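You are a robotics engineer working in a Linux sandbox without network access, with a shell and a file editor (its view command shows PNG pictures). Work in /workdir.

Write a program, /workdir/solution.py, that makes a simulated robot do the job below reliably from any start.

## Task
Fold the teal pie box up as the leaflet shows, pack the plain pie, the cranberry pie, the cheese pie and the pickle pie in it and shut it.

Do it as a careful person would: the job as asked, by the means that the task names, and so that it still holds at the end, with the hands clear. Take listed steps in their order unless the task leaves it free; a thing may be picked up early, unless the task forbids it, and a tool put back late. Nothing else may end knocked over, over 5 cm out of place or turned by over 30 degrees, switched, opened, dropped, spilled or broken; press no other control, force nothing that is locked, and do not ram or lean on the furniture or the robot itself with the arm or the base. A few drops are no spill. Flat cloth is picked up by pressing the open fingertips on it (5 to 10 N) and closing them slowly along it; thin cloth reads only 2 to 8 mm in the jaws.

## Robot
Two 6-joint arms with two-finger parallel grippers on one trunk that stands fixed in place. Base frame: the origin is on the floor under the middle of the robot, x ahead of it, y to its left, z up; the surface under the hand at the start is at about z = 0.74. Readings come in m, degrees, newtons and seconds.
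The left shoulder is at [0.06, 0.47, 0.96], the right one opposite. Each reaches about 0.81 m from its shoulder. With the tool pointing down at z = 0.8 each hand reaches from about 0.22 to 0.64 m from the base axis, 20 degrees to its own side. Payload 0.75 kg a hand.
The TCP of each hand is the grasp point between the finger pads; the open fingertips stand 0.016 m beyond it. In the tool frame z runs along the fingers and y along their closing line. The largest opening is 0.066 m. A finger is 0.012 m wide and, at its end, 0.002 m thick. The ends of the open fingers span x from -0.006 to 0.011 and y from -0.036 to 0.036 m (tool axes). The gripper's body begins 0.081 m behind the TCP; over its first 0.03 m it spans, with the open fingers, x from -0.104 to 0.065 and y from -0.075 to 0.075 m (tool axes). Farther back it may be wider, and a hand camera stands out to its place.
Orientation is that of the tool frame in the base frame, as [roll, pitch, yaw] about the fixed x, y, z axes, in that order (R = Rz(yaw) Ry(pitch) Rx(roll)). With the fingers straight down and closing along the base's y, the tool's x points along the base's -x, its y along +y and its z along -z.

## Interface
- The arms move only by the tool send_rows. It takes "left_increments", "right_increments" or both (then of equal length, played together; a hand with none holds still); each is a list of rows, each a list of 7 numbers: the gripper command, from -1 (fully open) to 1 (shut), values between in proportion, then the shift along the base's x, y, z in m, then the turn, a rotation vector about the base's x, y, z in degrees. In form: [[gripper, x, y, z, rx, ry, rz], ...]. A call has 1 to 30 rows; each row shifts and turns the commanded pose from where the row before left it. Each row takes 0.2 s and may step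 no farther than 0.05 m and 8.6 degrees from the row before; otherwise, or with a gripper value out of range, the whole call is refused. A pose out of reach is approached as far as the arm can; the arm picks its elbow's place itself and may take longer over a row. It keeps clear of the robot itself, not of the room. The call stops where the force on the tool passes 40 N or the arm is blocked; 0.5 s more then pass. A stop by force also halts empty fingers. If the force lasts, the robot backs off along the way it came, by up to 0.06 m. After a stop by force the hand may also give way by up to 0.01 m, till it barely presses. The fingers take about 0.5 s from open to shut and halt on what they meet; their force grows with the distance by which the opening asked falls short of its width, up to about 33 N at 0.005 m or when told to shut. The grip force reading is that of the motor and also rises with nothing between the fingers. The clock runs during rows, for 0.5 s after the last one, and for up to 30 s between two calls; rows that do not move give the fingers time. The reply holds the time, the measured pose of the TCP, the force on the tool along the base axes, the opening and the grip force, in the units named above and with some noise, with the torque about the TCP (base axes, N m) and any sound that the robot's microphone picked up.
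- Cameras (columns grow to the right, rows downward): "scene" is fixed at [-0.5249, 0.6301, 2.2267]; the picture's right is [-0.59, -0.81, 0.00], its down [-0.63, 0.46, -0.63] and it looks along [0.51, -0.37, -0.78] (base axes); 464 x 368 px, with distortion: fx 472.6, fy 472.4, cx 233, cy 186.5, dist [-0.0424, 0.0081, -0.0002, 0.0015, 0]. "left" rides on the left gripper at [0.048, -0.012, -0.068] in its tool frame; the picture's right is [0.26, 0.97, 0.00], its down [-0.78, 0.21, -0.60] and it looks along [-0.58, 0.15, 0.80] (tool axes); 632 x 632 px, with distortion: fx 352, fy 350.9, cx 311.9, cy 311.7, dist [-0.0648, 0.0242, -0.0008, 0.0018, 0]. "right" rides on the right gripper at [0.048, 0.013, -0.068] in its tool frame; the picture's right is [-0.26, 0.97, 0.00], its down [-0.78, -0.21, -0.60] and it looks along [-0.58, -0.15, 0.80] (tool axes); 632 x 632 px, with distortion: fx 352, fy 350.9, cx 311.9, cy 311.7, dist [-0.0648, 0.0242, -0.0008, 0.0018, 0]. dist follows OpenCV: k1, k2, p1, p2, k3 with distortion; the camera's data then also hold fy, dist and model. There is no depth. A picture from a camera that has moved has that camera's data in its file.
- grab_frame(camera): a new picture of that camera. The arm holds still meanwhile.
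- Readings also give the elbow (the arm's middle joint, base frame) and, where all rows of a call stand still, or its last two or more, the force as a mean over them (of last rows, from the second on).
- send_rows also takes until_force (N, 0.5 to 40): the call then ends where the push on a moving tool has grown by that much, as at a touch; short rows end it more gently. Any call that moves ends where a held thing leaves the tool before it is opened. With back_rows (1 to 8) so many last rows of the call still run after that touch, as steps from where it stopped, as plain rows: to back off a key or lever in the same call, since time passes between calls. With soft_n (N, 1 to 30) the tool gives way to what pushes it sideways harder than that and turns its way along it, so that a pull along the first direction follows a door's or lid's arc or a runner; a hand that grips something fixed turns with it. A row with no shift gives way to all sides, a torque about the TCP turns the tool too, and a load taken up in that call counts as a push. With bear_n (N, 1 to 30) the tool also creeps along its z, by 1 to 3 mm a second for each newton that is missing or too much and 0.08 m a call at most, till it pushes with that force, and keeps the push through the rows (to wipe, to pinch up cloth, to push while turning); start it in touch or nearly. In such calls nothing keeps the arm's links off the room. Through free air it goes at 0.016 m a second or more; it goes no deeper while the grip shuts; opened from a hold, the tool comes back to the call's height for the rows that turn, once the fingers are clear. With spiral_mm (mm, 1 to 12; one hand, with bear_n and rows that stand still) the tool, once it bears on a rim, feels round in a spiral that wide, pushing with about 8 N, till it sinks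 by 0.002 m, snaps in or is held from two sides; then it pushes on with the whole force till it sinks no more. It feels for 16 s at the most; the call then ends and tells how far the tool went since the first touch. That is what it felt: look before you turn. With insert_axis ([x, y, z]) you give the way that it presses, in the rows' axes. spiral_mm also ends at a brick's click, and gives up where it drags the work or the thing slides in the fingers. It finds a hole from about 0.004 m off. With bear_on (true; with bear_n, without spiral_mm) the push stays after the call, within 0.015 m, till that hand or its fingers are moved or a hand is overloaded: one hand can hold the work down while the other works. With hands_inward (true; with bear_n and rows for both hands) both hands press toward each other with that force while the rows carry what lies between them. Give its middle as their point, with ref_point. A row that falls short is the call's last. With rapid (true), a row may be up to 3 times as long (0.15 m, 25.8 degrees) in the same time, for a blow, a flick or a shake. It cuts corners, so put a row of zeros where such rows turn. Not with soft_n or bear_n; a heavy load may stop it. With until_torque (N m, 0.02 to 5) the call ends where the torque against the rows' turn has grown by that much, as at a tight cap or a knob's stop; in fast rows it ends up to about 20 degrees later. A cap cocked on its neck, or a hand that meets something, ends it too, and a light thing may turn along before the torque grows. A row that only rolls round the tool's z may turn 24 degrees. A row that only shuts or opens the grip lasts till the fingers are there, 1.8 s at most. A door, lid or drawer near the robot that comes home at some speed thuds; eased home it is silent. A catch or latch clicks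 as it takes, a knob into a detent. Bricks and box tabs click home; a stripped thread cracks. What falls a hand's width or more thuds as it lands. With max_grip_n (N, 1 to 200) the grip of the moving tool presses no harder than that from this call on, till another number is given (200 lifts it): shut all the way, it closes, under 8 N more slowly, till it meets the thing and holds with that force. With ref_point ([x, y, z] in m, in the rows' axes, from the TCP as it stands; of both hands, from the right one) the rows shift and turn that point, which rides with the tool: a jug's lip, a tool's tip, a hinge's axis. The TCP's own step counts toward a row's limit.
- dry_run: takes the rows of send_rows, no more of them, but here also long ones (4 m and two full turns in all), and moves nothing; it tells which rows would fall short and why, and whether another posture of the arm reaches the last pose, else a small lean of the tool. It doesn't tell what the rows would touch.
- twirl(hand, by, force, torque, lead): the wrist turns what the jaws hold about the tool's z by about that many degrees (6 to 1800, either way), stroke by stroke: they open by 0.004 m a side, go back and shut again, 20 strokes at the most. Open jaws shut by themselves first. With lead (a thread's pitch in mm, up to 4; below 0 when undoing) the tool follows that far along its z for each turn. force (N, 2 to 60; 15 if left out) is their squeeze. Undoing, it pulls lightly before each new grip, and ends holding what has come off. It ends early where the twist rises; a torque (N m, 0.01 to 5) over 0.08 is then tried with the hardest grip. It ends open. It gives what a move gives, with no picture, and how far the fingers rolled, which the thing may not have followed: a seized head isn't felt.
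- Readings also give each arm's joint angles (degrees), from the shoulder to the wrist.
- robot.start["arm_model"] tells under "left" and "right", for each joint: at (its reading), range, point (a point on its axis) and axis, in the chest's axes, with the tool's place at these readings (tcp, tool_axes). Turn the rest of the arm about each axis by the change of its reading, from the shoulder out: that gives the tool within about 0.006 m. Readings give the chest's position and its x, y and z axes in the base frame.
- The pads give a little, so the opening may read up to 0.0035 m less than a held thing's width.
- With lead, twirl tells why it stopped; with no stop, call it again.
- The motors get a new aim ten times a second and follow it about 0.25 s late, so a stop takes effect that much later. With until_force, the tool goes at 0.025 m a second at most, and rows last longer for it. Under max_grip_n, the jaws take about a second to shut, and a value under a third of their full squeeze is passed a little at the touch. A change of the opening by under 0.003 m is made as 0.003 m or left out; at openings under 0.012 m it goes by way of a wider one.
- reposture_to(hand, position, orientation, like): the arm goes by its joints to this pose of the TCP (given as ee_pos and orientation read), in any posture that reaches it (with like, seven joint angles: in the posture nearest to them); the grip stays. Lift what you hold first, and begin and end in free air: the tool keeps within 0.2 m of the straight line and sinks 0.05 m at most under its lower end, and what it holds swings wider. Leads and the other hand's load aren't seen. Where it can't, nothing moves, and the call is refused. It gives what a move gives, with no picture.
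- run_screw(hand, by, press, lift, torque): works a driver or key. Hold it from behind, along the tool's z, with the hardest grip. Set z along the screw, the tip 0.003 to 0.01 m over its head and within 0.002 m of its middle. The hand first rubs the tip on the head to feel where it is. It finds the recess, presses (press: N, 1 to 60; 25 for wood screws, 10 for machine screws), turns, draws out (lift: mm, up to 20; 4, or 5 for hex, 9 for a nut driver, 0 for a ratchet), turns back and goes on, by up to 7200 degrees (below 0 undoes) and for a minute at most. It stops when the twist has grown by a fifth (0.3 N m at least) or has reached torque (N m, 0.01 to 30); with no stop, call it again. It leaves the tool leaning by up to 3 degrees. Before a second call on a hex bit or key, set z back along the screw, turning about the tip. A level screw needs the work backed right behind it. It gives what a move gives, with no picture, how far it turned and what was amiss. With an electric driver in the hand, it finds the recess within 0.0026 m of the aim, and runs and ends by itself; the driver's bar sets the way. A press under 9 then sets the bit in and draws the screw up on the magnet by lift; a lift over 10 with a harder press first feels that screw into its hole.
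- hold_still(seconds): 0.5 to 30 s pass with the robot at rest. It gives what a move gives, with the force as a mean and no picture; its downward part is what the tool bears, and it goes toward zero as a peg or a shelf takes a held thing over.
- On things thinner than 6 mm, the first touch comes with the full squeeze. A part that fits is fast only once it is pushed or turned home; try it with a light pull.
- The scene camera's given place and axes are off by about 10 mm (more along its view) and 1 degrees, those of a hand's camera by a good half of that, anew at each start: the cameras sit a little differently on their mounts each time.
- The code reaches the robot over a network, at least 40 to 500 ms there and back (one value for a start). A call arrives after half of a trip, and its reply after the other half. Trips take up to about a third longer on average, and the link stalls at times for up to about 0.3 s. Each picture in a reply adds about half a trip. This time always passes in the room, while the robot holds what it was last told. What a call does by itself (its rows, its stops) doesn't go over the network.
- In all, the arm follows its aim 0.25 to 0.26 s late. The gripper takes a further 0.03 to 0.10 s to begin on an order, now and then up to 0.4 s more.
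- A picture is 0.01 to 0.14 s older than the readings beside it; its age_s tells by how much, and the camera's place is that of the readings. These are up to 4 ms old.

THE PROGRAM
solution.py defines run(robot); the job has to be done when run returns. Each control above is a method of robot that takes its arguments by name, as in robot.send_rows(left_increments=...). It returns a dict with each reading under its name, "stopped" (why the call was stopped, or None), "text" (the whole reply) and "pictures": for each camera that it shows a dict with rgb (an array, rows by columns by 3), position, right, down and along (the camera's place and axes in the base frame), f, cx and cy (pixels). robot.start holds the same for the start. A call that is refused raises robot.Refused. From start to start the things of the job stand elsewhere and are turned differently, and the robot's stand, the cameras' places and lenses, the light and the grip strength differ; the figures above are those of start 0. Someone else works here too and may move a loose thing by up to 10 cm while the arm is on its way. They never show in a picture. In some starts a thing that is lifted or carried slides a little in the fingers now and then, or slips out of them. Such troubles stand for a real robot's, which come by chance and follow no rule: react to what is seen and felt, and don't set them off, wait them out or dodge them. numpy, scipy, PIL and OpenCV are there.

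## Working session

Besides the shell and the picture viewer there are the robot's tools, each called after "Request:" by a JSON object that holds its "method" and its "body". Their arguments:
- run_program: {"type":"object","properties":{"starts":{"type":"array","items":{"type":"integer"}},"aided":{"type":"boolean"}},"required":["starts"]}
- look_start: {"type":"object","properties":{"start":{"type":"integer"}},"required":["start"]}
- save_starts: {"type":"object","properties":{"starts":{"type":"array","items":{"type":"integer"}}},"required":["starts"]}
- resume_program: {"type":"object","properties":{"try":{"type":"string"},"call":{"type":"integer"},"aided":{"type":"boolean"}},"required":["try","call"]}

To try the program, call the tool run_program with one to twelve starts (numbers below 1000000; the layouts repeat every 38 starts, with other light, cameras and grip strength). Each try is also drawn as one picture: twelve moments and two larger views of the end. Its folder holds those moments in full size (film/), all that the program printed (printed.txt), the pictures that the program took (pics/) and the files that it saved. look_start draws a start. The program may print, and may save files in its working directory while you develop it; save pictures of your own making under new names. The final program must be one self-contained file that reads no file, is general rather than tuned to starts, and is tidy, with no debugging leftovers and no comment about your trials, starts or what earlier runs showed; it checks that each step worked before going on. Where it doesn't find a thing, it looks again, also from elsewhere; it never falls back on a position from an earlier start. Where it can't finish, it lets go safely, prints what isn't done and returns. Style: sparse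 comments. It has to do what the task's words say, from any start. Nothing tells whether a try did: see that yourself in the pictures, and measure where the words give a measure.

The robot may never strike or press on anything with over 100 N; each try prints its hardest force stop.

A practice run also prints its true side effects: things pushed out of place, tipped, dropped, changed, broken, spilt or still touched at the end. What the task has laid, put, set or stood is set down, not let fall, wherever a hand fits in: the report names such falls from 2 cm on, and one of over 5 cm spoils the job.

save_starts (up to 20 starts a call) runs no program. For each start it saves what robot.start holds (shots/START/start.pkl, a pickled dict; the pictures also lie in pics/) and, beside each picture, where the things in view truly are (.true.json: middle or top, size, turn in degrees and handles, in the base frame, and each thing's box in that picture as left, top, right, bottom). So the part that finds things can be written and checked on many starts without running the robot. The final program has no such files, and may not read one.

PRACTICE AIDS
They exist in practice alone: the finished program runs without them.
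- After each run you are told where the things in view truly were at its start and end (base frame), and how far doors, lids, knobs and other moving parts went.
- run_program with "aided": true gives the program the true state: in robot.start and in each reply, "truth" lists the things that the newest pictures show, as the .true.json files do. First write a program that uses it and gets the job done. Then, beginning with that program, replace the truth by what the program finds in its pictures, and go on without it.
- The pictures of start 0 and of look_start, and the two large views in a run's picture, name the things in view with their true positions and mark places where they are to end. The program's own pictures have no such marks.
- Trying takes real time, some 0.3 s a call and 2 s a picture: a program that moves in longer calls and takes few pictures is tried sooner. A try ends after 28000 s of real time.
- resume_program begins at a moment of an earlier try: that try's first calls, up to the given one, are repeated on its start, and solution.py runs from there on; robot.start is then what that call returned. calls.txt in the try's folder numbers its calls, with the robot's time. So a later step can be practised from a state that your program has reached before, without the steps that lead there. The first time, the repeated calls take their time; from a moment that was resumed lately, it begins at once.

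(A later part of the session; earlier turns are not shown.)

View /workdir/view/leaf.png

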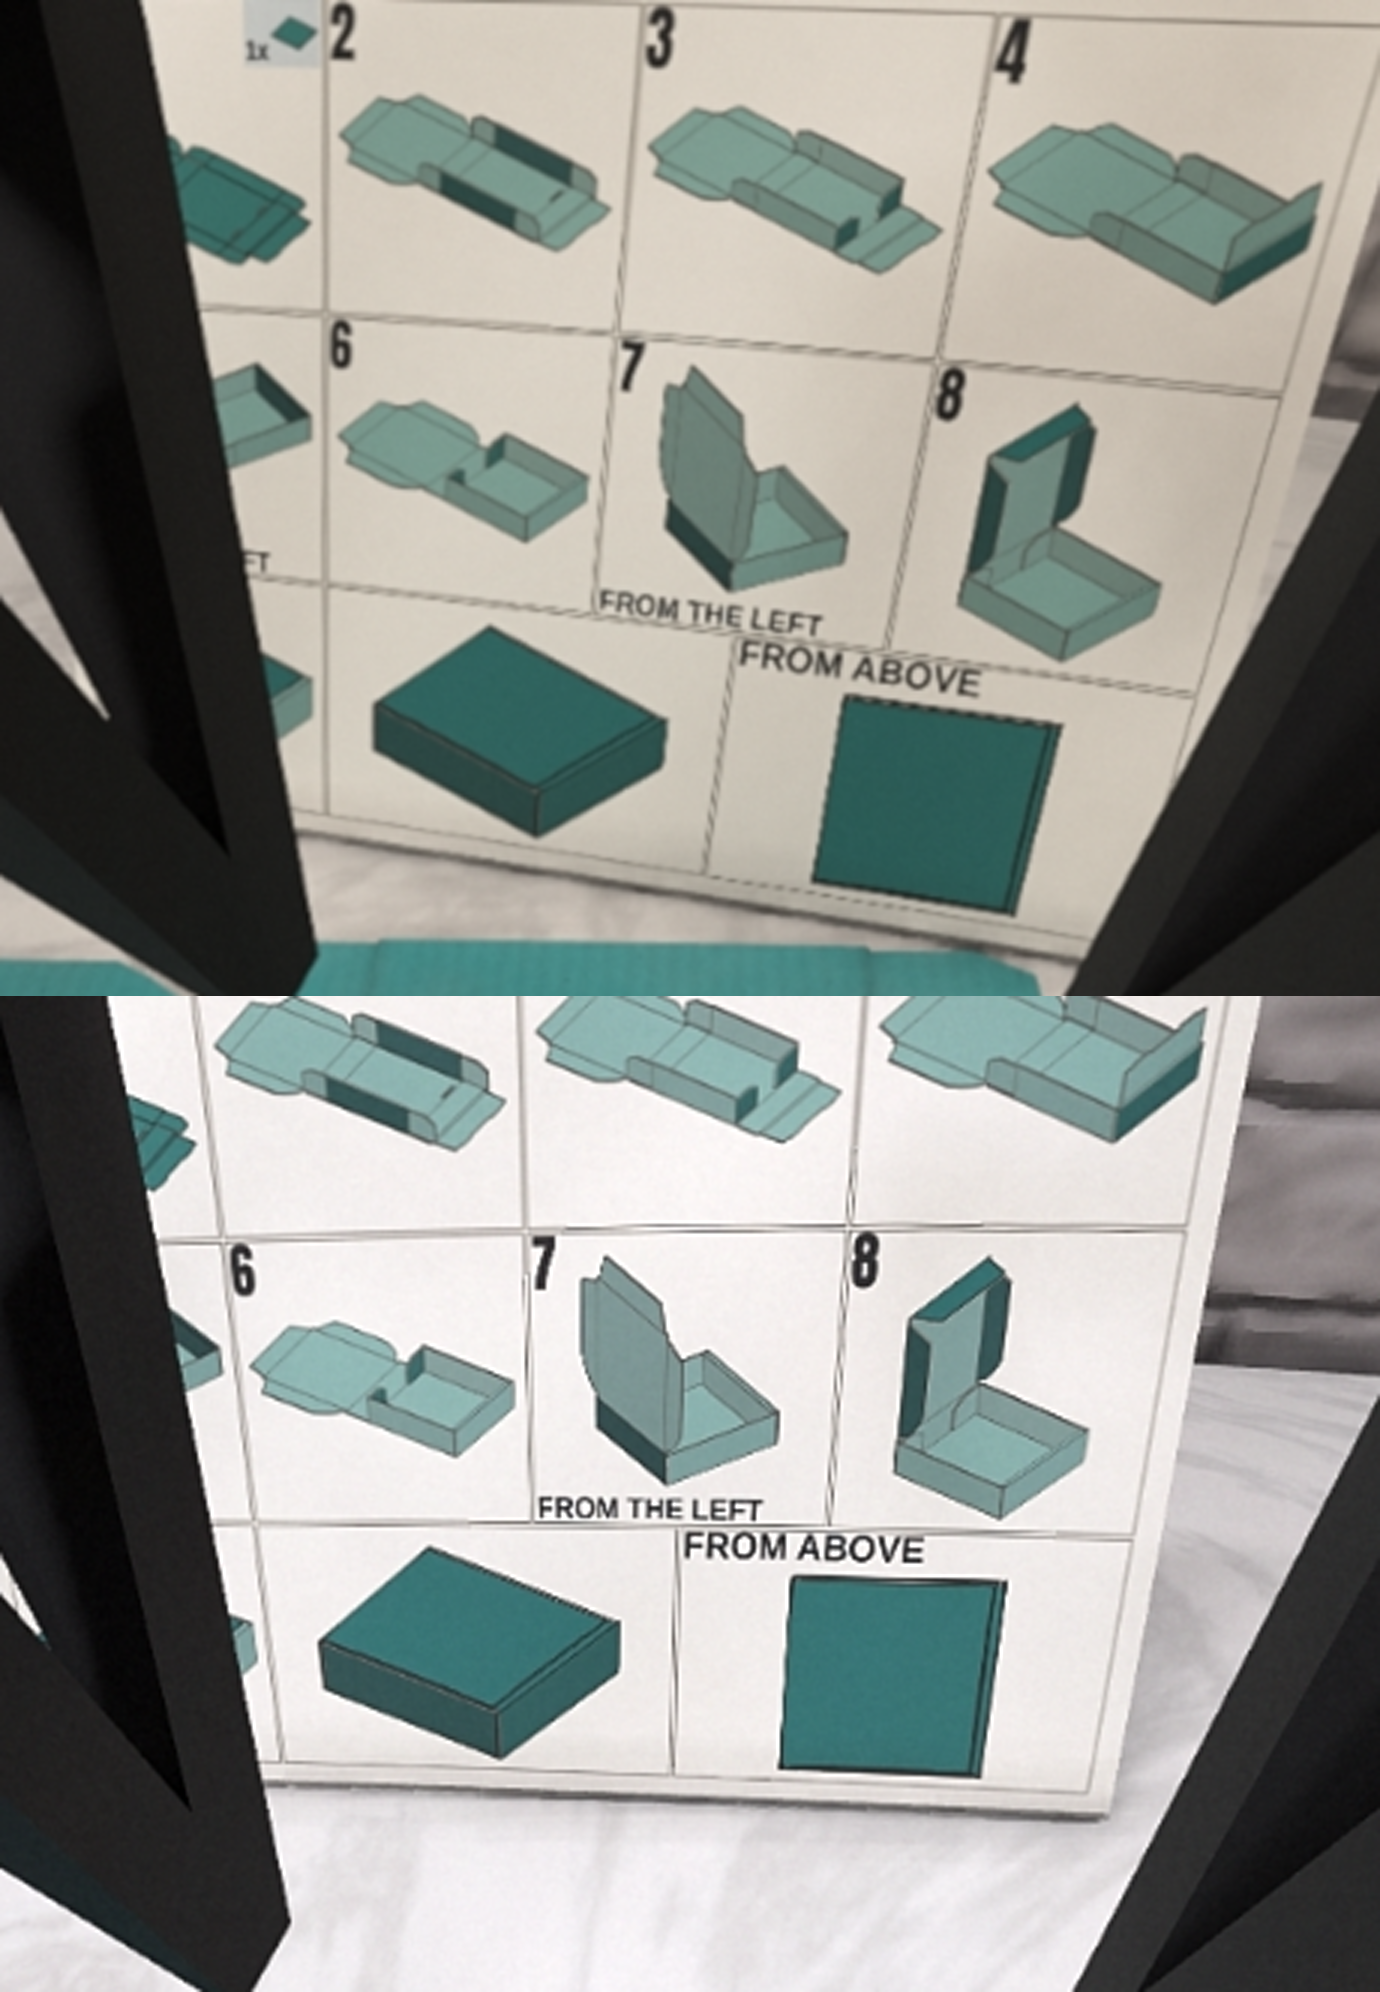

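```bash
cd /workdir; cat src/30_vision.py src/35_find.py src/38_room.py
```

```text
# ---------------------------------------------------------------- pictures

class View:
    """An undistorted picture with the camera's pose."""

    def __init__(self, picture):
        rgb = np.ascontiguousarray(picture["rgb"][..., :3])
        self.f, self.c = vec(picture["f"], picture.get("fy", picture["f"])), vec(picture["cx"], picture["cy"])
        K = np.array([[self.f[0], 0, self.c[0]], [0, self.f[1], self.c[1]], [0, 0, 1]])
        self.rgb = cv2.undistort(rgb, K, np.asarray(picture.get("dist", np.zeros(5)), float))
        axes = np.stack([picture["right"], picture["down"], picture["along"]], 1)
        self.T = pose(np.asarray(picture["position"]) * 1000, Rotation.from_matrix(axes).as_matrix())
        smooth = cv2.GaussianBlur(self.rgb.astype(np.float32), (0, 0), 0.7)
        grey = smooth.mean(-1)
        plain = (grey > np.percentile(grey, 70)) & (np.ptp(smooth, axis=-1) < 0.25 * grey) & (grey < 250)
        if plain.sum() > 3000:
            white = np.median(smooth[plain], 0)
            smooth *= white.mean() / white
        self.colour = smooth
        self.grey = smooth.mean(-1)
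        self.red = smooth[..., 0]
        self.teal = ((smooth[..., 1] + smooth[..., 2]) / 2 - smooth[..., 0]) / (self.grey + 12)

    def project(self, P, T=None):
        p = apply(inv(self.T if T is None else T), P)
        return p[..., :2] / np.maximum(p[..., 2:], 1e-3) * self.f + self.c

    def rays(self, u, T=None):
        u = np.asarray(u, float)
        d = np.concatenate([(u - self.c) / self.f, np.ones_like(u[..., :1])], -1)
        return unit(d @ (self.T if T is None else T)[:3, :3].T)

    def on_plane(self, u, z):
        d = self.rays(u)
        return self.T[:3, 3] + d * ((z - self.T[2, 3]) / d[..., 2:])

    def inside(self, u, margin=3):
        return ((u > margin) & (u < vec(*self.grey.shape[::-1]) - 1 - margin)).all(-1)


def sample(image, u):
    return map_coordinates(image, [u[..., 1], u[..., 0]], order=1, mode="nearest")


def visible_edges(view, T, frames):
    """The carton's edge points that a camera at T sees: place, pixel, outward normal, panel and what lies behind."""
    F = frames[EDGE_OWNER]
    P = np.einsum("nij,nj->ni", F[:, :3, :3], EDGE_POINTS) + F[:, :3, 3]
    out, up = np.einsum("nij,nj->ni", F[:, :3, :3], EDGE_NORMALS), F[:, :3, 2]
    ray = P - T[:3, 3]
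    across = unit(np.cross(ray, np.cross(up, out)))
    across *= np.where((across * out).sum(1) < 0, -1, 1)[:, None]
    P = P + up * (np.sign((across * up).sum(1)) * CARD / 2)[:, None]
    u = view.project(P, T)
    keep = view.inside(u, 8) & (ray @ T[:3, 2] > 25)
    P, u, across, owner, tangent = P[keep], u[keep], across[keep], EDGE_OWNER[keep], np.cross(up, out)[keep]
    t = unit(view.project(P + tangent, T) - u)
    n = t[:, ::-1] * [1, -1]
    n *= np.sign(((view.project(P + across, T) - u) * n).sum(1))[:, None]
    depth = np.linalg.norm(P - T[:3, 3], axis=1)
    near, far = (first_hit(frames, T[:3, 3], view.rays(u + n * k, T))[0] for k in (2.5, 7))
    own = first_hit(frames, T[:3, 3], view.rays(u - n, T))[0]
    keep = (own > depth - 8) & (near > depth + 8) & (np.isinf(near) == np.isinf(far)) & (far > depth + 8)
    return P[keep], u[keep], n[keep], owner[keep], np.isinf(near[keep])


def find_edges(view, u, n, free, reach):
    """How many pixels along its normal each edge really lies, and how far that is to be trusted."""
    k = np.arange(-reach - 5, reach + 5.01, 0.5)
    S = u[:, None] + n[:, None] * k[None, :, None]
    red, teal, grey = sample(view.red, S), sample(view.teal, S), sample(view.grey, S)
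    seen = view.inside(S, 4)
    seen = seen[:, :-20] & seen[:, 20:]
    rise = (red[:, 11:-9] - red[:, 9:-11]) / (red[:, 16:-4] + 20)
    card_within = np.maximum(teal[:, :-20], teal[:, 5:-15]) > 0.28
    outer = rise * (card_within & (teal[:, 18:-2] < 0.16) & (red[:, 17:-3] > 1.4 * red[:, 4:-16] + 5) & (red[:, 17:-3] > 60))
    step = np.abs(grey[:, 11:-9] - grey[:, 9:-11]) / (grey[:, 10:-10] + 20)
    inner = 2 * step * (card_within & (teal[:, 18:-2] > 0.28))
    strength = np.where(free[:, None], outer, inner)
    score = strength * seen / (1 + (k[10:-10] / (reach + 2)) ** 2)
    j = score.argmax(1)
    i = np.arange(len(j))
    found = (score[i, j] > 0.06) & (j > 0) & (j < score.shape[1] - 1)
    j = np.clip(j, 1, score.shape[1] - 2)
    a, b, c = (np.where(free[:, None], rise, step)[i, j + d] for d in (-1, 0, 1))
    offset = k[10:-10][j] + 0.5 * np.clip(0.5 * (a - c) / np.minimum(a - 2 * b + c, -1e-6), -1, 1)
    return offset, found * np.where(free, 1.0, 0.2)


def fit_carton(views, carton, camera_sd=(3.0, 1.0), place_sd=(5.0, 3.0), angle_sd=None, reaches=(24, 16, 10, 6, 4, 3, 3)):
    """Fits the carton, and each camera's pose, to the edges in the pictures. Returns the carton, the poses and details."""
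    angle_sd = angle_sd or {}
    sd = np.r_[place_sd[0], place_sd[0], place_sd[1], [angle_sd.get(c, 0.05) for c in CREASES],
               np.tile(np.repeat(camera_sd, 3), len(views))]
    m = 3 + len(CREASES)
    x = np.zeros(len(sd))

    def state():
        c = carton.bent({name: carton.angles[name] + d for name, d in zip(CREASES, x[3:m])})
        c.T = pose(c.T[:3, 3] + [x[0], x[1], 0], rot(Z * x[2]) @ c.T[:3, :3])
        return c, [pose(v.T[:3, 3] + d[:3], rot(d[3:]) @ v.T[:3, :3]) for v, d in zip(views, x[m:].reshape(-1, 6))]

    for reach in reaches:
        now, cameras = state()
        by_name = now.frames()
        frames = np.array(list(by_name.values()))
        axes = np.array([by_name[c][:3, :3] @ PANELS[c][2] for c in CREASES])
        pivots = np.array([apply(by_name[c], vec(*PANELS[c][1], 0)) for c in CREASES])
        rows = []
        for i, (view, T) in enumerate(zip(views, cameras)):
            P, u, n, owner, free = visible_edges(view, T, frames)
            offset, weight = find_edges(view, u, n, free, reach)
            p = apply(inv(T), P)
            g = n * view.f / p[:, 2:]
            g = np.c_[g, -(g * p[:, :2]).sum(1) / p[:, 2]] @ T[:3, :3].T
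            J = np.zeros((len(P), len(x)))
            J[:, :2], J[:, 2] = g[:, :2], np.radians(np.cross(P - now.T[:3, 3], g)[:, 2])
            J[:, 3:m] = np.radians((np.cross(axes, P[:, None] - pivots) * g[:, None]).sum(-1)) * MOVED_BY[owner]
            J[:, m + 6 * i:m + 6 * i + 6] = -np.c_[g, np.radians(np.cross(P - T[:3, 3], g))]
            rows.append((J, offset, weight, owner, np.full(len(P), i)))
        J, offset, weight, owner, source = (np.concatenate(a) for a in zip(*rows))
        dx, scale = np.zeros(len(x)), 0.25 * reach + 0.3
        for width in (3 * scale, 1.5 * scale, scale, scale):
            w = weight / (1 + ((offset - J @ dx) / width) ** 2) ** 2 / (2.5 * scale) ** 2
            H = J.T @ (J * w[:, None]) + np.diag(sd ** -2.0)
            dx = np.linalg.solve(H, J.T @ (w * offset) - x / sd ** 2)
        x += dx
    good = (weight > 0) & (np.abs(offset - J @ dx) < 1.5)
    cov = np.linalg.inv(H)
    now, cameras = state()
    return now, cameras, {
        "hits": int(good.sum()), "found": int((weight > 0).sum()), "cov": cov,
        "score": float((weight * good).sum()),
        "view_hits": np.bincount(source[good], minlength=len(views)),
        "panel_hits": dict(zip(NAMES, np.bincount(owner[good], minlength=len(NAMES)))),
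        "angle_sd": dict(zip(CREASES, np.sqrt(np.diag(cov))[3:m])),
    }
# ---------------------------------------------------------------- finding the fingers and the blank

TIP_X, TIP_Z, TIP_WIDTH, TIP_THICK, MAX_OPEN = 3.1, 16.0, 9.6, 2.6, 66.0
NOMINAL_MOUNT = {"left": pose((47.3, -12.7, -67.6), rot((-31.15, -23.98, 72.44))),
                 "right": pose((47.3, 12.6, -67.2), rot((-25.66, -33.37, 100.8)))}
MOUNT_SD = vec(4.0, 4.0, 5.5, 0.4, 0.4, 0.4)


def _finger_lines():
    a, b = TIP_X - TIP_WIDTH / 2, TIP_X + TIP_WIDTH / 2
    lines = ((vec(b, 35.35, TIP_Z), vec(0.206, 0.425, -1), np.arange(2, 36, 2.0)),
             (vec(a, 32.73, TIP_Z), vec(-0.362, 0.101, -1), np.arange(2, 50, 2.0)),
             (vec(a, 32.73, TIP_Z), X, np.arange(1.5, 8.6, 0.5)))
    both = [((p + d * k) * [1, s, 1], d * [1, s, 1]) for s in (-1, 1) for p, d, ks in lines for k in ks]
    return np.array([p for p, _ in both]), np.array([d for _, d in both])


FINGER_POINTS, FINGER_WAYS = _finger_lines()


def mounted(hand, d):
    return pose(NOMINAL_MOUNT[hand][:3, 3] + d[:3], rot(d[3:]) @ NOMINAL_MOUNT[hand][:3, :3])


def fit_mount(hand, views):
    """The camera's offset on its hand from the outline of the open fingers, with its information matrix."""
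    P = FINGER_POINTS
    core = np.c_[P[:, 0] * 0 + TIP_X, np.sign(P[:, 1]) * (34 + (18 - P[:, 2]) * 0.25), P[:, 2] - 2]
    darkest = np.max([v.grey for v in views], 0)
    view = views[0]

    def outline(d):
        T = mounted(hand, d)
        u = view.project(P, T)
        n = unit(view.project(P + 0.1 * FINGER_WAYS, T) - u)[:, ::-1] * [1, -1]
        return u, n * np.sign(((u - view.project(core, T)) * n).sum(1))[:, None]

    shade, n = np.log(cv2.GaussianBlur(darkest, (0, 0), 2.5) + 10), outline(np.zeros(6))[1]
    steps = np.arange(-16, 16.1, 1.0)
    shifts = np.stack(np.meshgrid(steps, steps, steps[::2]), -1).reshape(-1, 3)
    u = view.project(P[::3] - shifts[:, None], NOMINAL_MOUNT[hand])
    contrast = np.minimum(sample(shade, u + 3 * n[::3]) - sample(shade, u - 3 * n[::3]), 0.8).mean(1)
    d = np.r_[shifts[contrast.argmax()], 0, 0, 0]
    for reach in (8, 5, 3, 3):
        u, n = outline(d)
        k = np.arange(-reach - 4, reach + 4.01, 0.5)
        g = sample(darkest, u[:, None] + n[:, None] * k[None, :, None])
        rise = (g[:, 9:-7] - g[:, 7:-9]) * (g[:, :-16] < 0.6 * g[:, 16:])
        peak = rise * (rise > 0.6 * rise.max(1, keepdims=True))
        offset = (peak * k[8:-8]).sum(1) / (peak.sum(1) + 1e-6)
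        found = (rise.max(1) > 8) & view.inside(u, 10)
        J = np.stack([((outline(d + 0.01 * e)[0] - u) * n).sum(1) / 0.01 for e in np.eye(6)], 1)
        step, scale = np.zeros(6), 0.15 * reach
        for _ in range(4):
            w = found / (1 + ((offset - J @ step) / scale) ** 2) / (3 * scale) ** 2
            H = J.T @ (J * w[:, None]) + np.diag(MOUNT_SD ** -2.0)
            step = np.linalg.solve(H, J.T @ (w * offset) - d / MOUNT_SD ** 2)
        d = d + step
    if (found & (np.abs(offset - J @ step) < 0.7)).mean() < 0.6:
        return np.zeros(6), np.diag(MOUNT_SD ** -2.0)
    return d, np.linalg.inv(np.linalg.inv(H) + np.diag(vec(0.2, 0.2, 0.4, 0.05, 0.05, 0.05) ** 2))


CELL = 5.0
GRID = np.stack(np.meshgrid(np.arange(-50, 850, CELL), np.arange(-500, 750, CELL), [TABLE + CARD], indexing="ij"), -1)[:, :, 0]


def table_map(view):
    """The table seen from above: 1 where it is teal, -1 where it is bare, 0 where the picture does not tell."""
    u = view.project(GRID)
    seen = view.inside(u) & ((GRID - view.T[:3, 3]) @ view.T[:3, 2] > 30)
    teal, grey = sample(view.teal, u), sample(view.grey, u)
    bright = grey > 0.45 * np.percentile(view.grey, 90)
    return (seen * (((teal > 0.28) & (grey > 35)) * 1.0 - ((teal < 0.15) & bright))).astype(np.float32)


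def blank_guesses(evidence, yaws, count):
    """The best places of the flat blank in a table map, as (score, x, y, yaw)."""
    half, found = 76, []
    for yaw in yaws:
        shape = np.zeros((2 * half + 1,) * 2, np.uint8)
        for outline in OUTLINES:
            corners = (outline - [0, 80]) @ rot(Z * yaw)[:2, :2].T / CELL + half
            cv2.fillPoly(shape, [np.round(corners[:, ::-1] * 8).astype(np.int32)], 1, shift=3)
        kernel = 2.0 * shape - cv2.dilate(shape, np.ones((9, 9), np.uint8))
        score = cv2.filter2D(evidence, -1, kernel.astype(np.float32), borderType=cv2.BORDER_CONSTANT)
        i = np.unravel_index(score.argmax(), score.shape)
        found.append((score[i], *(GRID[i] - rot(Z * yaw) @ vec(0, 80, 0))[:2], yaw))
    best = []
    for guess in sorted(found, reverse=True):
        if all(abs(wrap(guess[3] - other[3])) > 20 for other in best):
            best.append(guess)
    return best[:count]


WIDE_SEARCH = (44, 34, 24, 16, 10, 6, 4, 3, 3)


def sight_blank(view, yaws, count=1):
    """The camera's pose relative to the flat blank, with the details of the fit; None if the blank is not made out."""
    fits = []
    for _, x, y, yaw in blank_guesses(table_map(view), yaws, count):
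        carton, (T,), info = fit_carton([view], Carton(x, y, yaw), (15.0, 4.0), (0.01, 0.01), reaches=WIDE_SEARCH)
        fits.append((info["hits"], inv(carton.T) @ T, carton, info))
    hits, relative, carton, info = max(fits, key=lambda f: f[0])
    return (relative, carton, info) if hits > 70 and hits > 0.8 * info["found"] else None
# ---------------------------------------------------------------- keeping clear

def chains(hand, Q):
    """The frames of the joints and of the TCP for many sets of joint angles at once."""
    Q = np.atleast_2d(Q)
    T, frames = np.tile(pose(SHOULDER[hand]), (len(Q), 1, 1)), []
    for j, (link, axis) in enumerate(zip(LINKS, JOINT_AXES)):
        a, b = (0, 1) if axis[2] else (2, 0)
        step = np.tile(pose(link), (len(Q), 1, 1))
        step[:, a, a] = step[:, b, b] = cos(Q[:, j])
        step[:, b, a], step[:, a, b] = sin(Q[:, j]), -sin(Q[:, j])
        T = T @ step
        frames.append(T)
    return np.stack(frames + [T @ pose(Z * FLANGE_TO_TCP)], 1)


def inverses(hand, T):
    """Joint angles for many TCP poses at once."""
    w = T[..., :3, 3] - WRIST_TO_TCP * T[..., :3, 2] - SHOULDER[hand]
    bend = np.degrees(np.arccos(np.clip(((w * w).sum(-1) - UPPER_ARM ** 2 - FOREARM ** 2) / (2 * UPPER_ARM * FOREARM), -1, 1)))
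    q1, q3 = atan(w[..., 1], w[..., 0]), bend + atan(59.55, 300)
    q2 = atan(np.hypot(w[..., 0], w[..., 1]), w[..., 2]) - atan(FOREARM * sin(bend), UPPER_ARM + FOREARM * cos(bend)) - atan(59.55, 300)
    forearm = Rotation.from_euler("ZY", np.stack([q1, q2 + q3], -1).reshape(-1, 2), degrees=True).as_matrix()
    W = forearm.reshape(*q1.shape, 3, 3).swapaxes(-1, -2) @ T[..., :3, :3]
    return np.stack([q1, q2, q3, atan(W[..., 1, 2], W[..., 0, 2]), atan(np.hypot(W[..., 0, 2], W[..., 1, 2]), W[..., 2, 2]),
                     atan(W[..., 2, 1], -W[..., 2, 0])], -1)


def poses(p, R):
    T = np.zeros((*np.broadcast_shapes(p.shape[:-1], R.shape[:-2]), 4, 4))
    T[..., :3, :3], T[..., :3, 3], T[..., 3, 3] = R, p, 1
    return T


def ease(Q):
    """Degrees left before a joint limit, the stretched elbow or the straight wrist."""
    return np.minimum(Q - vec(-175, -104, 24, -110, 15, -170), vec(175, 70, 178, 110, 126, 170) - Q).min(-1)


def finger_hull(depths):
    return np.array([(x, y, TIP_Z - d) for d in depths for x in (-1.7 - 0.362 * d, 7.9 + 0.206 * d)
                     for y in (0, TIP_THICK + 0.425 * min(d, 63))])


HULL, FINE_HULL = finger_hull((0, 5, 11, 17, 24, 32, 41, 51, 63, 78)), finger_hull(np.arange(0, 60, 0.7))


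def finger_points(opening, fingers=(-1, 1), hull=HULL):
    """Points on the fingers' edges, in the tool frame."""
    return np.vstack([(hull + Y * opening / 2) * [1, s, 1] for s in fingers])


# frame, centre and radius of the balls that stand for the arm
BALLS = [(1, (0, 0, z), 42) for z in (0, 75, 150, 225, 300)] + [(2, (0, 0, z), 38) for z in (0, 55, 110, 165, 220, 260, 300)] + [
    (6, (0, 0, -165), 36), (6, (0, 0, -128), 38), (6, (-80, 0, -108), 26), (6, (-48, 0, -122), 24), (6, (44, 0, -98), 23),
    (6, (48, 0, -74), 12)] + [(6, (0, y, -101), 21) for y in (-57, -29, 0, 29, 57)] + [
    (6, (x, y, -86), 5) for x in (-14, 14) for y in (-73, 73)] + [
    (6, (x, y, -88), 5) for x in (-99, -65, 62) for y in (-18, 18)]
BALL_FRAME, BALL_CENTRE, BALL_RADIUS = (np.array(c) for c in zip(*BALLS))
COARSE = np.r_[3:len(BALLS), len(BALLS) + np.flatnonzero(np.tile(np.isin(TIP_Z - HULL[:, 2], (0, 24, 51, 78)), 2))]


def body(hand, Q, opening):
    """Centres and radii of the balls and finger points for each set of true joint angles."""
    tips = finger_points(opening)
    F = chains(hand, Q)[:, np.r_[BALL_FRAME, [6] * len(tips)]]
    return np.einsum("nkij,kj->nki", F[..., :3, :3], np.vstack([BALL_CENTRE, tips])) + F[..., :3, 3], \
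        np.r_[BALL_RADIUS, np.zeros(len(tips))]


def block(T, low, high):
    """An obstacle: a box between two corners in the frame T."""
    low, high = vec(*low), vec(*high)
    return inv(T @ pose((low + high) / 2)), (high - low) / 2


def panel_blocks(carton, skip=()):
    return [block(T, (*outline.min(0), -CARD / 2), (*outline.max(0), CARD / 2))
            for (name, T), outline in zip(carton.frames().items(), OUTLINES) if name not in skip and name[:3] != "tab"]


def gap_to_blocks(P, radius, blocks):
    gap = np.full(P.shape[:-1], np.inf)
    for T, half in blocks:
        d = np.abs(apply(T, P)) - half
        gap = np.minimum(gap, np.linalg.norm(np.maximum(d, 0), axis=-1) + np.minimum(d.max(-1), 0))
    return gap - radius


def gap_between(P, radius, others, other_radius):
    d2 = (P * P).sum(-1)[..., None] + (others * others).sum(-1) - 2 * P @ others.T
    return (np.sqrt(np.maximum(d2, 0)) - other_radius).min(-1) - radius


PLATFORM = block(np.eye(4), (-400, -700, 0), (177, 700, 840))
```

```bash
cd /workdir; cat src/40_rig.py src/50_survey.py
```

```text
# ---------------------------------------------------------------- the arms

FRICTION, LOAD_FRICTION = vec(0.15, 0.21, 0.26, 0.2, 0.17, 0.18), vec(0, 0.08, 0.065, 0, 0, 0)
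SAG = vec(0, 0.146, 0.143, 0.6, 0.4, 0)
STIFFNESS = vec(1.05, 6.0, 4.5, 0.8, 1.4, 0.4)  # N m a degree
NO_FORCE = np.zeros(3)
MASSES = ((1, vec(20, 0, 200), 0.8), (2, vec(0, 0, 120), 0.4), (3, vec(0, 0, 60), 0.4), (4, vec(0, 0, 50), 0.2),
          (5, vec(-10, 0, -10), 0.6))
ARM_SD = np.r_[1.0, 1.0, 1.0, 2.5, 2.5, 2.5, 0.12, 0.2, 0.4, 0.4]


def gravity_torque(hand, q):
    """What the arm's weight puts on joints 2 to 5, in N m."""
    frames = chain(hand, q)
    torque = np.zeros(6)
    for link, centre, mass in MASSES:
        p = apply(frames[link], centre)
        for j in range(1, link + 1):
            r, axis = p - frames[j][:3, 3], frames[j][:3, :3] @ JOINT_AXES[j]
            torque[j] += mass * 9.81e-3 * (r[0] * axis[1] - r[1] * axis[0])
    return torque[1:5]


def lead(hand, q, lean):
    """How far the command has to be ahead of the joints, given the way (-1 to 1) each one last moved."""
    load = np.r_[0, gravity_torque(hand, q), 0]
    return lean * (FRICTION + LOAD_FRICTION * np.abs(load)) - SAG * load


def joint_error(errors, torque):
    return errors[:6] + np.r_[0, errors[6:] * torque, 0]


def fingertip(opening, finger=0):
    """The end of a finger's pad (finger 1 or -1) or the point midway between the two (0), in the tool frame."""
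    return vec(TIP_X, finger * opening / 2, TIP_Z)


class Arm:
    """One arm: its readings, its command and what is known of its errors. Poses are true ones unless called read."""

    def __init__(self, hand, reply):
        self.hand = hand
        self.errors, self.mount, self.finger = np.zeros(10), NOMINAL_MOUNT[hand], 0
        self.update(reply)
        self.aimed, self.lean, self.strain, self.grip, self.push = self.joints, np.zeros(6), np.zeros(6), MAX_OPEN, NO_FORCE
        self.command = self.joints + 0.75 * lead(hand, self.joints, 0)

    def update(self, reply):
        h = self.hand
        self.read = pose(np.asarray(reply[h + "_ee_pos"]) * 1000,
                         Rotation.from_euler("xyz", reply[h + "_orientation"], degrees=True).as_matrix())
        self.joints = inverse(h, self.read, np.delete(reply[h + "_joint angles"], 2) * JOINT_SIGN[h])
        self.opening = reply[h + "_grip_width"] * 1000
        self.force = np.asarray(reply[h + "_force"], float)

    def error_at(self, q):
        return joint_error(self.errors, gravity_torque(self.hand, q))

    def pose_at(self, q):
        return forward(self.hand, q + self.error_at(q))

    def joints_for(self, T, near=None):
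        q = inverse(self.hand, T, near)
        return q - self.error_at(q)

    @property
    def T(self):
        return self.pose_at(self.joints)

    @property
    def goal(self):
        return self.pose_at(self.aimed)

    def tip(self, finger=0):
        return apply(self.T, fingertip(self.opening, finger))

    @property
    def lag(self):
        """How far the working fingertip is short of where it was sent."""
        return apply(self.goal - self.T, fingertip(self.grip, self.finger))

    def row(self, q, grip, push):
        """The next row towards joint angles q, leading each joint by its friction, its sag and the push it is to give."""
        lever = forward(self.hand, q)[:3, :3] @ fingertip(grip, self.finger)
        strain = jacobian(self.hand, q).T @ np.r_[push, np.cross(lever, push)] / 1000 / STIFFNESS
        self.lean = np.clip(self.lean + (q - self.aimed + 0.25 * (strain - self.strain)) / 0.06, -1, 1)
        A = forward(self.hand, self.command)
        self.aimed, self.grip, self.push, self.strain = q, grip, push, strain
        self.command = q + lead(self.hand, q, self.lean) + strain
        B = forward(self.hand, self.command)
        return [float(v) for v in (np.clip(1 - 2 * grip / MAX_OPEN, -1, 1), *(B[:3, 3] - A[:3, 3]) / 1000,
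                                   *rotvec(B[:3, :3] @ A[:3, :3].T))]

    def recount(self, gain):
        """In free air: corrects what is believed of the command by where the joints came to rest."""
        self.command = self.command + gain * (self.joints - self.aimed)


class Rig:
    """Both arms and the cameras."""

    def __init__(self, robot):
        self.robot = robot
        self.arms = {h: Arm(h, robot.start) for h in HANDS}
        self.heard = ""

    def __getitem__(self, hand):
        return self.arms[hand]

    def take(self, reply):
        for arm in self.arms.values():
            arm.update(reply)
        self.heard += " ".join(line for line in reply["text"].splitlines() if "sound" in line or "heard" in line)
        if reply["stopped"]:
            for arm in self.arms.values():
                arm.command, arm.aimed, arm.lean = arm.joints + lead(arm.hand, arm.joints, 0), arm.joints, np.zeros(6)
            raise Trouble(f"the move was stopped: {reply['stopped']}")

    def play(self, tracks, **options):
        """Plays lists of (joint angles, opening, push), one item a row, on one or both arms."""
        count = max(map(len, tracks.values()))
        tracks = {h: t + t[-1:] * (count - len(t)) for h, t in tracks.items()}
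        for first in range(0, count, 30):
            rows = {h + "_increments": [self[h].row(*item) for item in t[first:first + 30]] for h, t in tracks.items()}
            self.take(self.robot.send_rows(**rows, **options))

    def track(self, hand, stops, grip=None, step=6.0, turn=3.0, start=None):
        """Rows along straight lines through the stops, each a pose or a pose and a push (N)."""
        arm = self[hand]
        grip = arm.grip if grip is None else grip
        q, _, F = start or (arm.aimed, grip, arm.push)
        A, track = arm.pose_at(q) @ pose(Z * TIP_Z), []
        for stop in stops:
            B, G = stop if isinstance(stop, tuple) else (stop, NO_FORCE)
            B = B @ pose(Z * TIP_Z)
            count = int(np.ceil(max(np.linalg.norm((B - A)[:3, 3]) / step, np.linalg.norm(rotvec(B @ inv(A))) / turn,
                                    np.linalg.norm(G - F) / 5, 1e-3)))
            for t in np.arange(1, count + 1) / count:
                q = arm.joints_for(blend(A, B, t) @ pose(-Z * TIP_Z), q)
                track.append((q, grip, F + (G - F) * t))
            A, F = B, G
        return track

    def swing(self, hand, stations, grip=None, step=4.0):
        """Rows along straight lines in joint space."""
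        arm = self[hand]
        grip = arm.grip if grip is None else grip
        a, track = arm.aimed, []
        for b in stations:
            far = np.linalg.norm(forward(hand, b)[:3, 3] - forward(hand, a)[:3, 3])
            turn = np.linalg.norm(rotvec(forward(hand, b) @ inv(forward(hand, a))))
            count = int(np.ceil(max(np.abs((b - a) * [1.3, 1.3, 1, 0.7, 0.8, 0.7]).max(), far / 7, turn * 0.7, 1e-3) / step))
            track += [(a + (b - a) * k / count, grip, NO_FORCE) for k in range(1, count + 1)]
            a = b
        before = track[-2][0] if len(track) > 1 else arm.aimed
        return track[:-1] + [(before + (a - before) * t, grip, NO_FORCE) for t in (0.6, 0.9, 1)]

    def move(self, hand, poses, grip=None, step=6.0, turn=3.0, **options):
        self.play({hand: self.track(hand, poses, grip, step, turn)}, **options)

    def grip(self, hand, opening, rows=2, **options):
        self.play({hand: [(self[hand].aimed, opening, self[hand].push)] * rows}, **options)

    def look(self, camera):
        view = View(self.robot.grab_frame(camera=camera)["pictures"][camera])
        if camera in HANDS:
            view.T = self[camera].T @ self[camera].mount
        return view


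def solve_arms(sightings, mounts, carton):
    """Joint errors, camera mounts and the blank's place that best explain the sightings (hand, joints, pose, covariance)."""
    floor = np.diag(vec(0.4, 0.4, 0.4, 0.07, 0.07, 0.07) ** 2)
    torques = [gravity_torque(h, q) for h, q, _, _ in sightings]
    roots = [np.linalg.cholesky(np.linalg.inv(cov + floor)).T for _, _, _, cov in sightings]

    def parts(x):
        arms = {h: (x[16 * i:16 * i + 10], x[16 * i + 10:16 * i + 16]) for i, h in enumerate(HANDS)}
        return arms, pose(carton.T[:3, 3] + [x[32], x[33], 0], rot(Z * x[34]) @ carton.T[:3, :3])

    def misses(x):
        arms, B = parts(x)
        out = []
        for (h, q, relative, _), torque, root in zip(sightings, torques, roots):
            seen, told = B @ relative, forward(h, q + joint_error(arms[h][0], torque)) @ mounted(h, arms[h][1])
            out.append(root @ np.r_[seen[:3, 3] - told[:3, 3], rotvec(seen[:3, :3] @ told[:3, :3].T)])
        priors = [np.r_[arms[h][0] / ARM_SD, np.linalg.cholesky(mounts[h][1]).T @ (arms[h][1] - mounts[h][0])] for h in HANDS]
        return np.concatenate(out + priors + [x[32:] / 100])

    x = np.r_[np.zeros(10), mounts["left"][0], np.zeros(10), mounts["right"][0], 0, 0, 0]
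    n = 6 * len(sightings)
    for attempt in range(6):
        r = misses(x)
        J = np.stack([(misses(x + 1e-3 * e) - r) / 1e-3 for e in np.eye(len(x))], 1)
        w = np.ones(len(r))
        if attempt > 1:
            w[:n] = np.repeat(1 / (1 + (r[:n].reshape(-1, 6) ** 2).sum(1) / 30), 6)
        x -= np.linalg.solve(J.T @ (J * w[:, None]), J.T @ (w * r))
    arms, B = parts(x)
    return arms, Carton(B[0, 3], B[1, 3], atan(B[1, 0], B[0, 0])), np.linalg.norm(misses(x)[:n].reshape(-1, 6), axis=1)
# ---------------------------------------------------------------- getting about

PARK = vec(0, -25, 108, 0, 80, 0)


class Cell(Rig):
    """The arms and what they know of the room."""

    def __init__(self, robot):
        super().__init__(robot)
        self.random = np.random.default_rng(0)
        self.box, self.fixtures = None, [PLATFORM]

    def other(self, hand):
        return HANDS[hand == "left"]

    def clearance(self, hand, Q, opening=None, blocks=None, partner=None, table=True):
        """For each set of joint readings, the least gap to the room, the carton and the other arm."""
        arm, mate = self[hand], self[self.other(hand)]
        Q = np.atleast_2d(Q)
        P, radius = body(hand, Q + arm.error_at(Q[len(Q) // 2]), arm.grip if opening is None else opening)
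        blocks = self.fixtures + panel_blocks(self.box) if blocks is None else blocks
        q = mate.aimed if partner is None else partner
        others, other_radius = body(mate.hand, q + mate.error_at(q), mate.grip)
        gap = np.minimum(gap_to_blocks(P[:, 2:], radius[2:], blocks), P[:, 2:, 2] - radius[2:] - table * TABLE).min(1)
        return np.minimum(gap, gap_between(P, radius, others[0], other_radius).min(1) - 15)

    def route(self, hand, goal, margin=25.0):
        """Stations in joint space that lead to the goal in free air."""
        start = self[hand].aimed
        ends = self.clearance(hand, [start, goal])
        tcp = chains(hand, [start, goal])[:, 6, :3, 3]

        def free(a, b):
            Q = np.linspace(a, b, int(np.abs(b - a).max() / 1.5) + 3)
            away = np.linalg.norm(chains(hand, Q)[:, 6, None, :3, 3] - tcp, axis=-1)
            need = np.minimum(margin, (ends - 2 + 0.15 * away).min(1))
            return all((self.clearance(hand, Q[k::3]) >= need[k::3]).all() for k in range(3))

        if free(start, goal):
            return [goal]
        arm = self[hand]
        trees = [[(start, [start])], [(goal, [goal])]]
        for attempt in range(400):
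            grown, rest = trees[attempt % 2], trees[1 - attempt % 2]
            q, path = grown[self.random.integers(len(grown))]
            lift = self.random.normal([0, 0, 50], [20, 20, 30] if attempt < 40 else 50)
            if attempt < 12 or self.random.random() < 0.6:
                new = arm.joints_for(pose(lift) @ arm.pose_at(q) @ pose(-Z * self.random.uniform(0, 60)), q)
            else:
                new = q + (PARK - q) * self.random.random(6) * 0.6
            if joint_margin(new) < min(1, joint_margin(q)) or not free(q, new):
                continue
            grown.append((new, path + [new]))
            for q, tail in sorted(rest, key=lambda node: np.abs(node[0] - new).max())[:2]:
                if free(new, q):
                    path = (path + [new] + tail[::-1])[::-1 if attempt % 2 else 1]
                    stations, i = [], 0
                    while i < len(path) - 1:
                        i = next((j for j in range(len(path) - 1, i + 1, -1) if free(path[i], path[j])), i + 1)
                        stations.append(path[i])
                    return stations
        raise Trouble(f"no free way for the {hand} arm")

    def go(self, hand, goal, grip=None, margin=25.0):
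        self.play({hand: self.swing(hand, self.route(hand, goal, margin), grip)})

    def park(self, hand):
        self.go(hand, PARK)

    def viewpoints(self, hand, count):
        """Joint angles from which the hand's camera sees the blank, chosen to tell the most about the arm's errors."""
        arm, options = self[hand], []
        outward = atan(*(self.box.T[:3, 3] - SHOULDER[hand])[1::-1])
        for _ in range(4000):
            spin = self.random.uniform(-180, 180)
            R = aim(slant(outward + self.random.normal(0, 70), self.random.uniform(0, 55)), vec(cos(spin), sin(spin), 0))
            sight = R @ unit(vec(-0.3, 0, 0.95))
            target = self.box.at(self.random.uniform(-50, 50), self.random.uniform(-90, 130), 0)
            T = pose(target - sight * self.random.uniform(190, 330) - R @ arm.mount[:3, 3], R)
            q = inverse(hand, T)
            if sight[2] < -0.6 and joint_margin(q) > 8 and abs(q[5]) < 140 and abs(q[3]) < 80 and q[4] > 20:
                options.append(q)
            if len(options) >= 150:
                break
        options = np.array(options).reshape(-1, 6)
        options = list(options[self.clearance(hand, options, partner=PARK) > 55])
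        effects = []
        for q in options:
            J = np.radians(jacobian(hand, q)) / vec(1, 1, 1, 0.004, 0.004, 0.004)[:, None]
            effects.append(np.c_[J, J[:, 1:5] * gravity_torque(hand, q)])
        cov, chosen = np.diag(ARM_SD ** 2), []
        for _ in range(count):
            gains = [cov @ E.T @ np.linalg.solve(E @ cov @ E.T + np.eye(6), E @ cov) for E in effects]
            spread = sum(E[:3].T @ E[:3] for E in effects)
            best = int(np.argmax([np.trace(G @ spread) * all(q is not p for p in chosen) for G, q in zip(gains, options)]))
            cov = cov - gains[best]
            chosen.append(options[best])
        tour = [arm.aimed]
        while chosen:
            tour.append(chosen.pop(int(np.argmin([np.abs(q - tour[-1]).max() for q in chosen]))))
        return tour[1:]

    def survey(self):
        """Finds the blank and, from pictures of it, the errors of both arms."""
        first = {name: View(picture) for name, picture in self.robot.start["pictures"].items()}
        guess = blank_guesses(sum(table_map(v) for v in first.values()), np.arange(-180, 180, 4.0), 1)[0]
        self.box = Carton(*guess[1:])
        self.fixtures = [PLATFORM, block(np.eye(4), (500, -700, 0), (900, 700, 1000))]
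        sightings, mounts = [], {}
        for hand in HANDS:
            views = [first[hand]]
            for q in self.viewpoints(hand, 6):
                self.go(hand, q, margin=45)
                views.append(self.look(hand))
                seen = sight_blank(views[-1], self.box.yaw + np.arange(-12, 13, 4.0))
                if seen:
                    relative, carton, info = seen
                    sightings.append((hand, self[hand].joints, relative, info["cov"][-6:, -6:]))
            mounts[hand] = fit_mount(hand, views)
            self.go(hand, PARK, margin=45)
        arms, self.box, misses = solve_arms(sightings, mounts, self.box)
        for hand, (errors, mount) in arms.items():
            self[hand].errors, self[hand].mount = errors, mounted(hand, mount)
        self.fixtures = [PLATFORM]
        return misses
```

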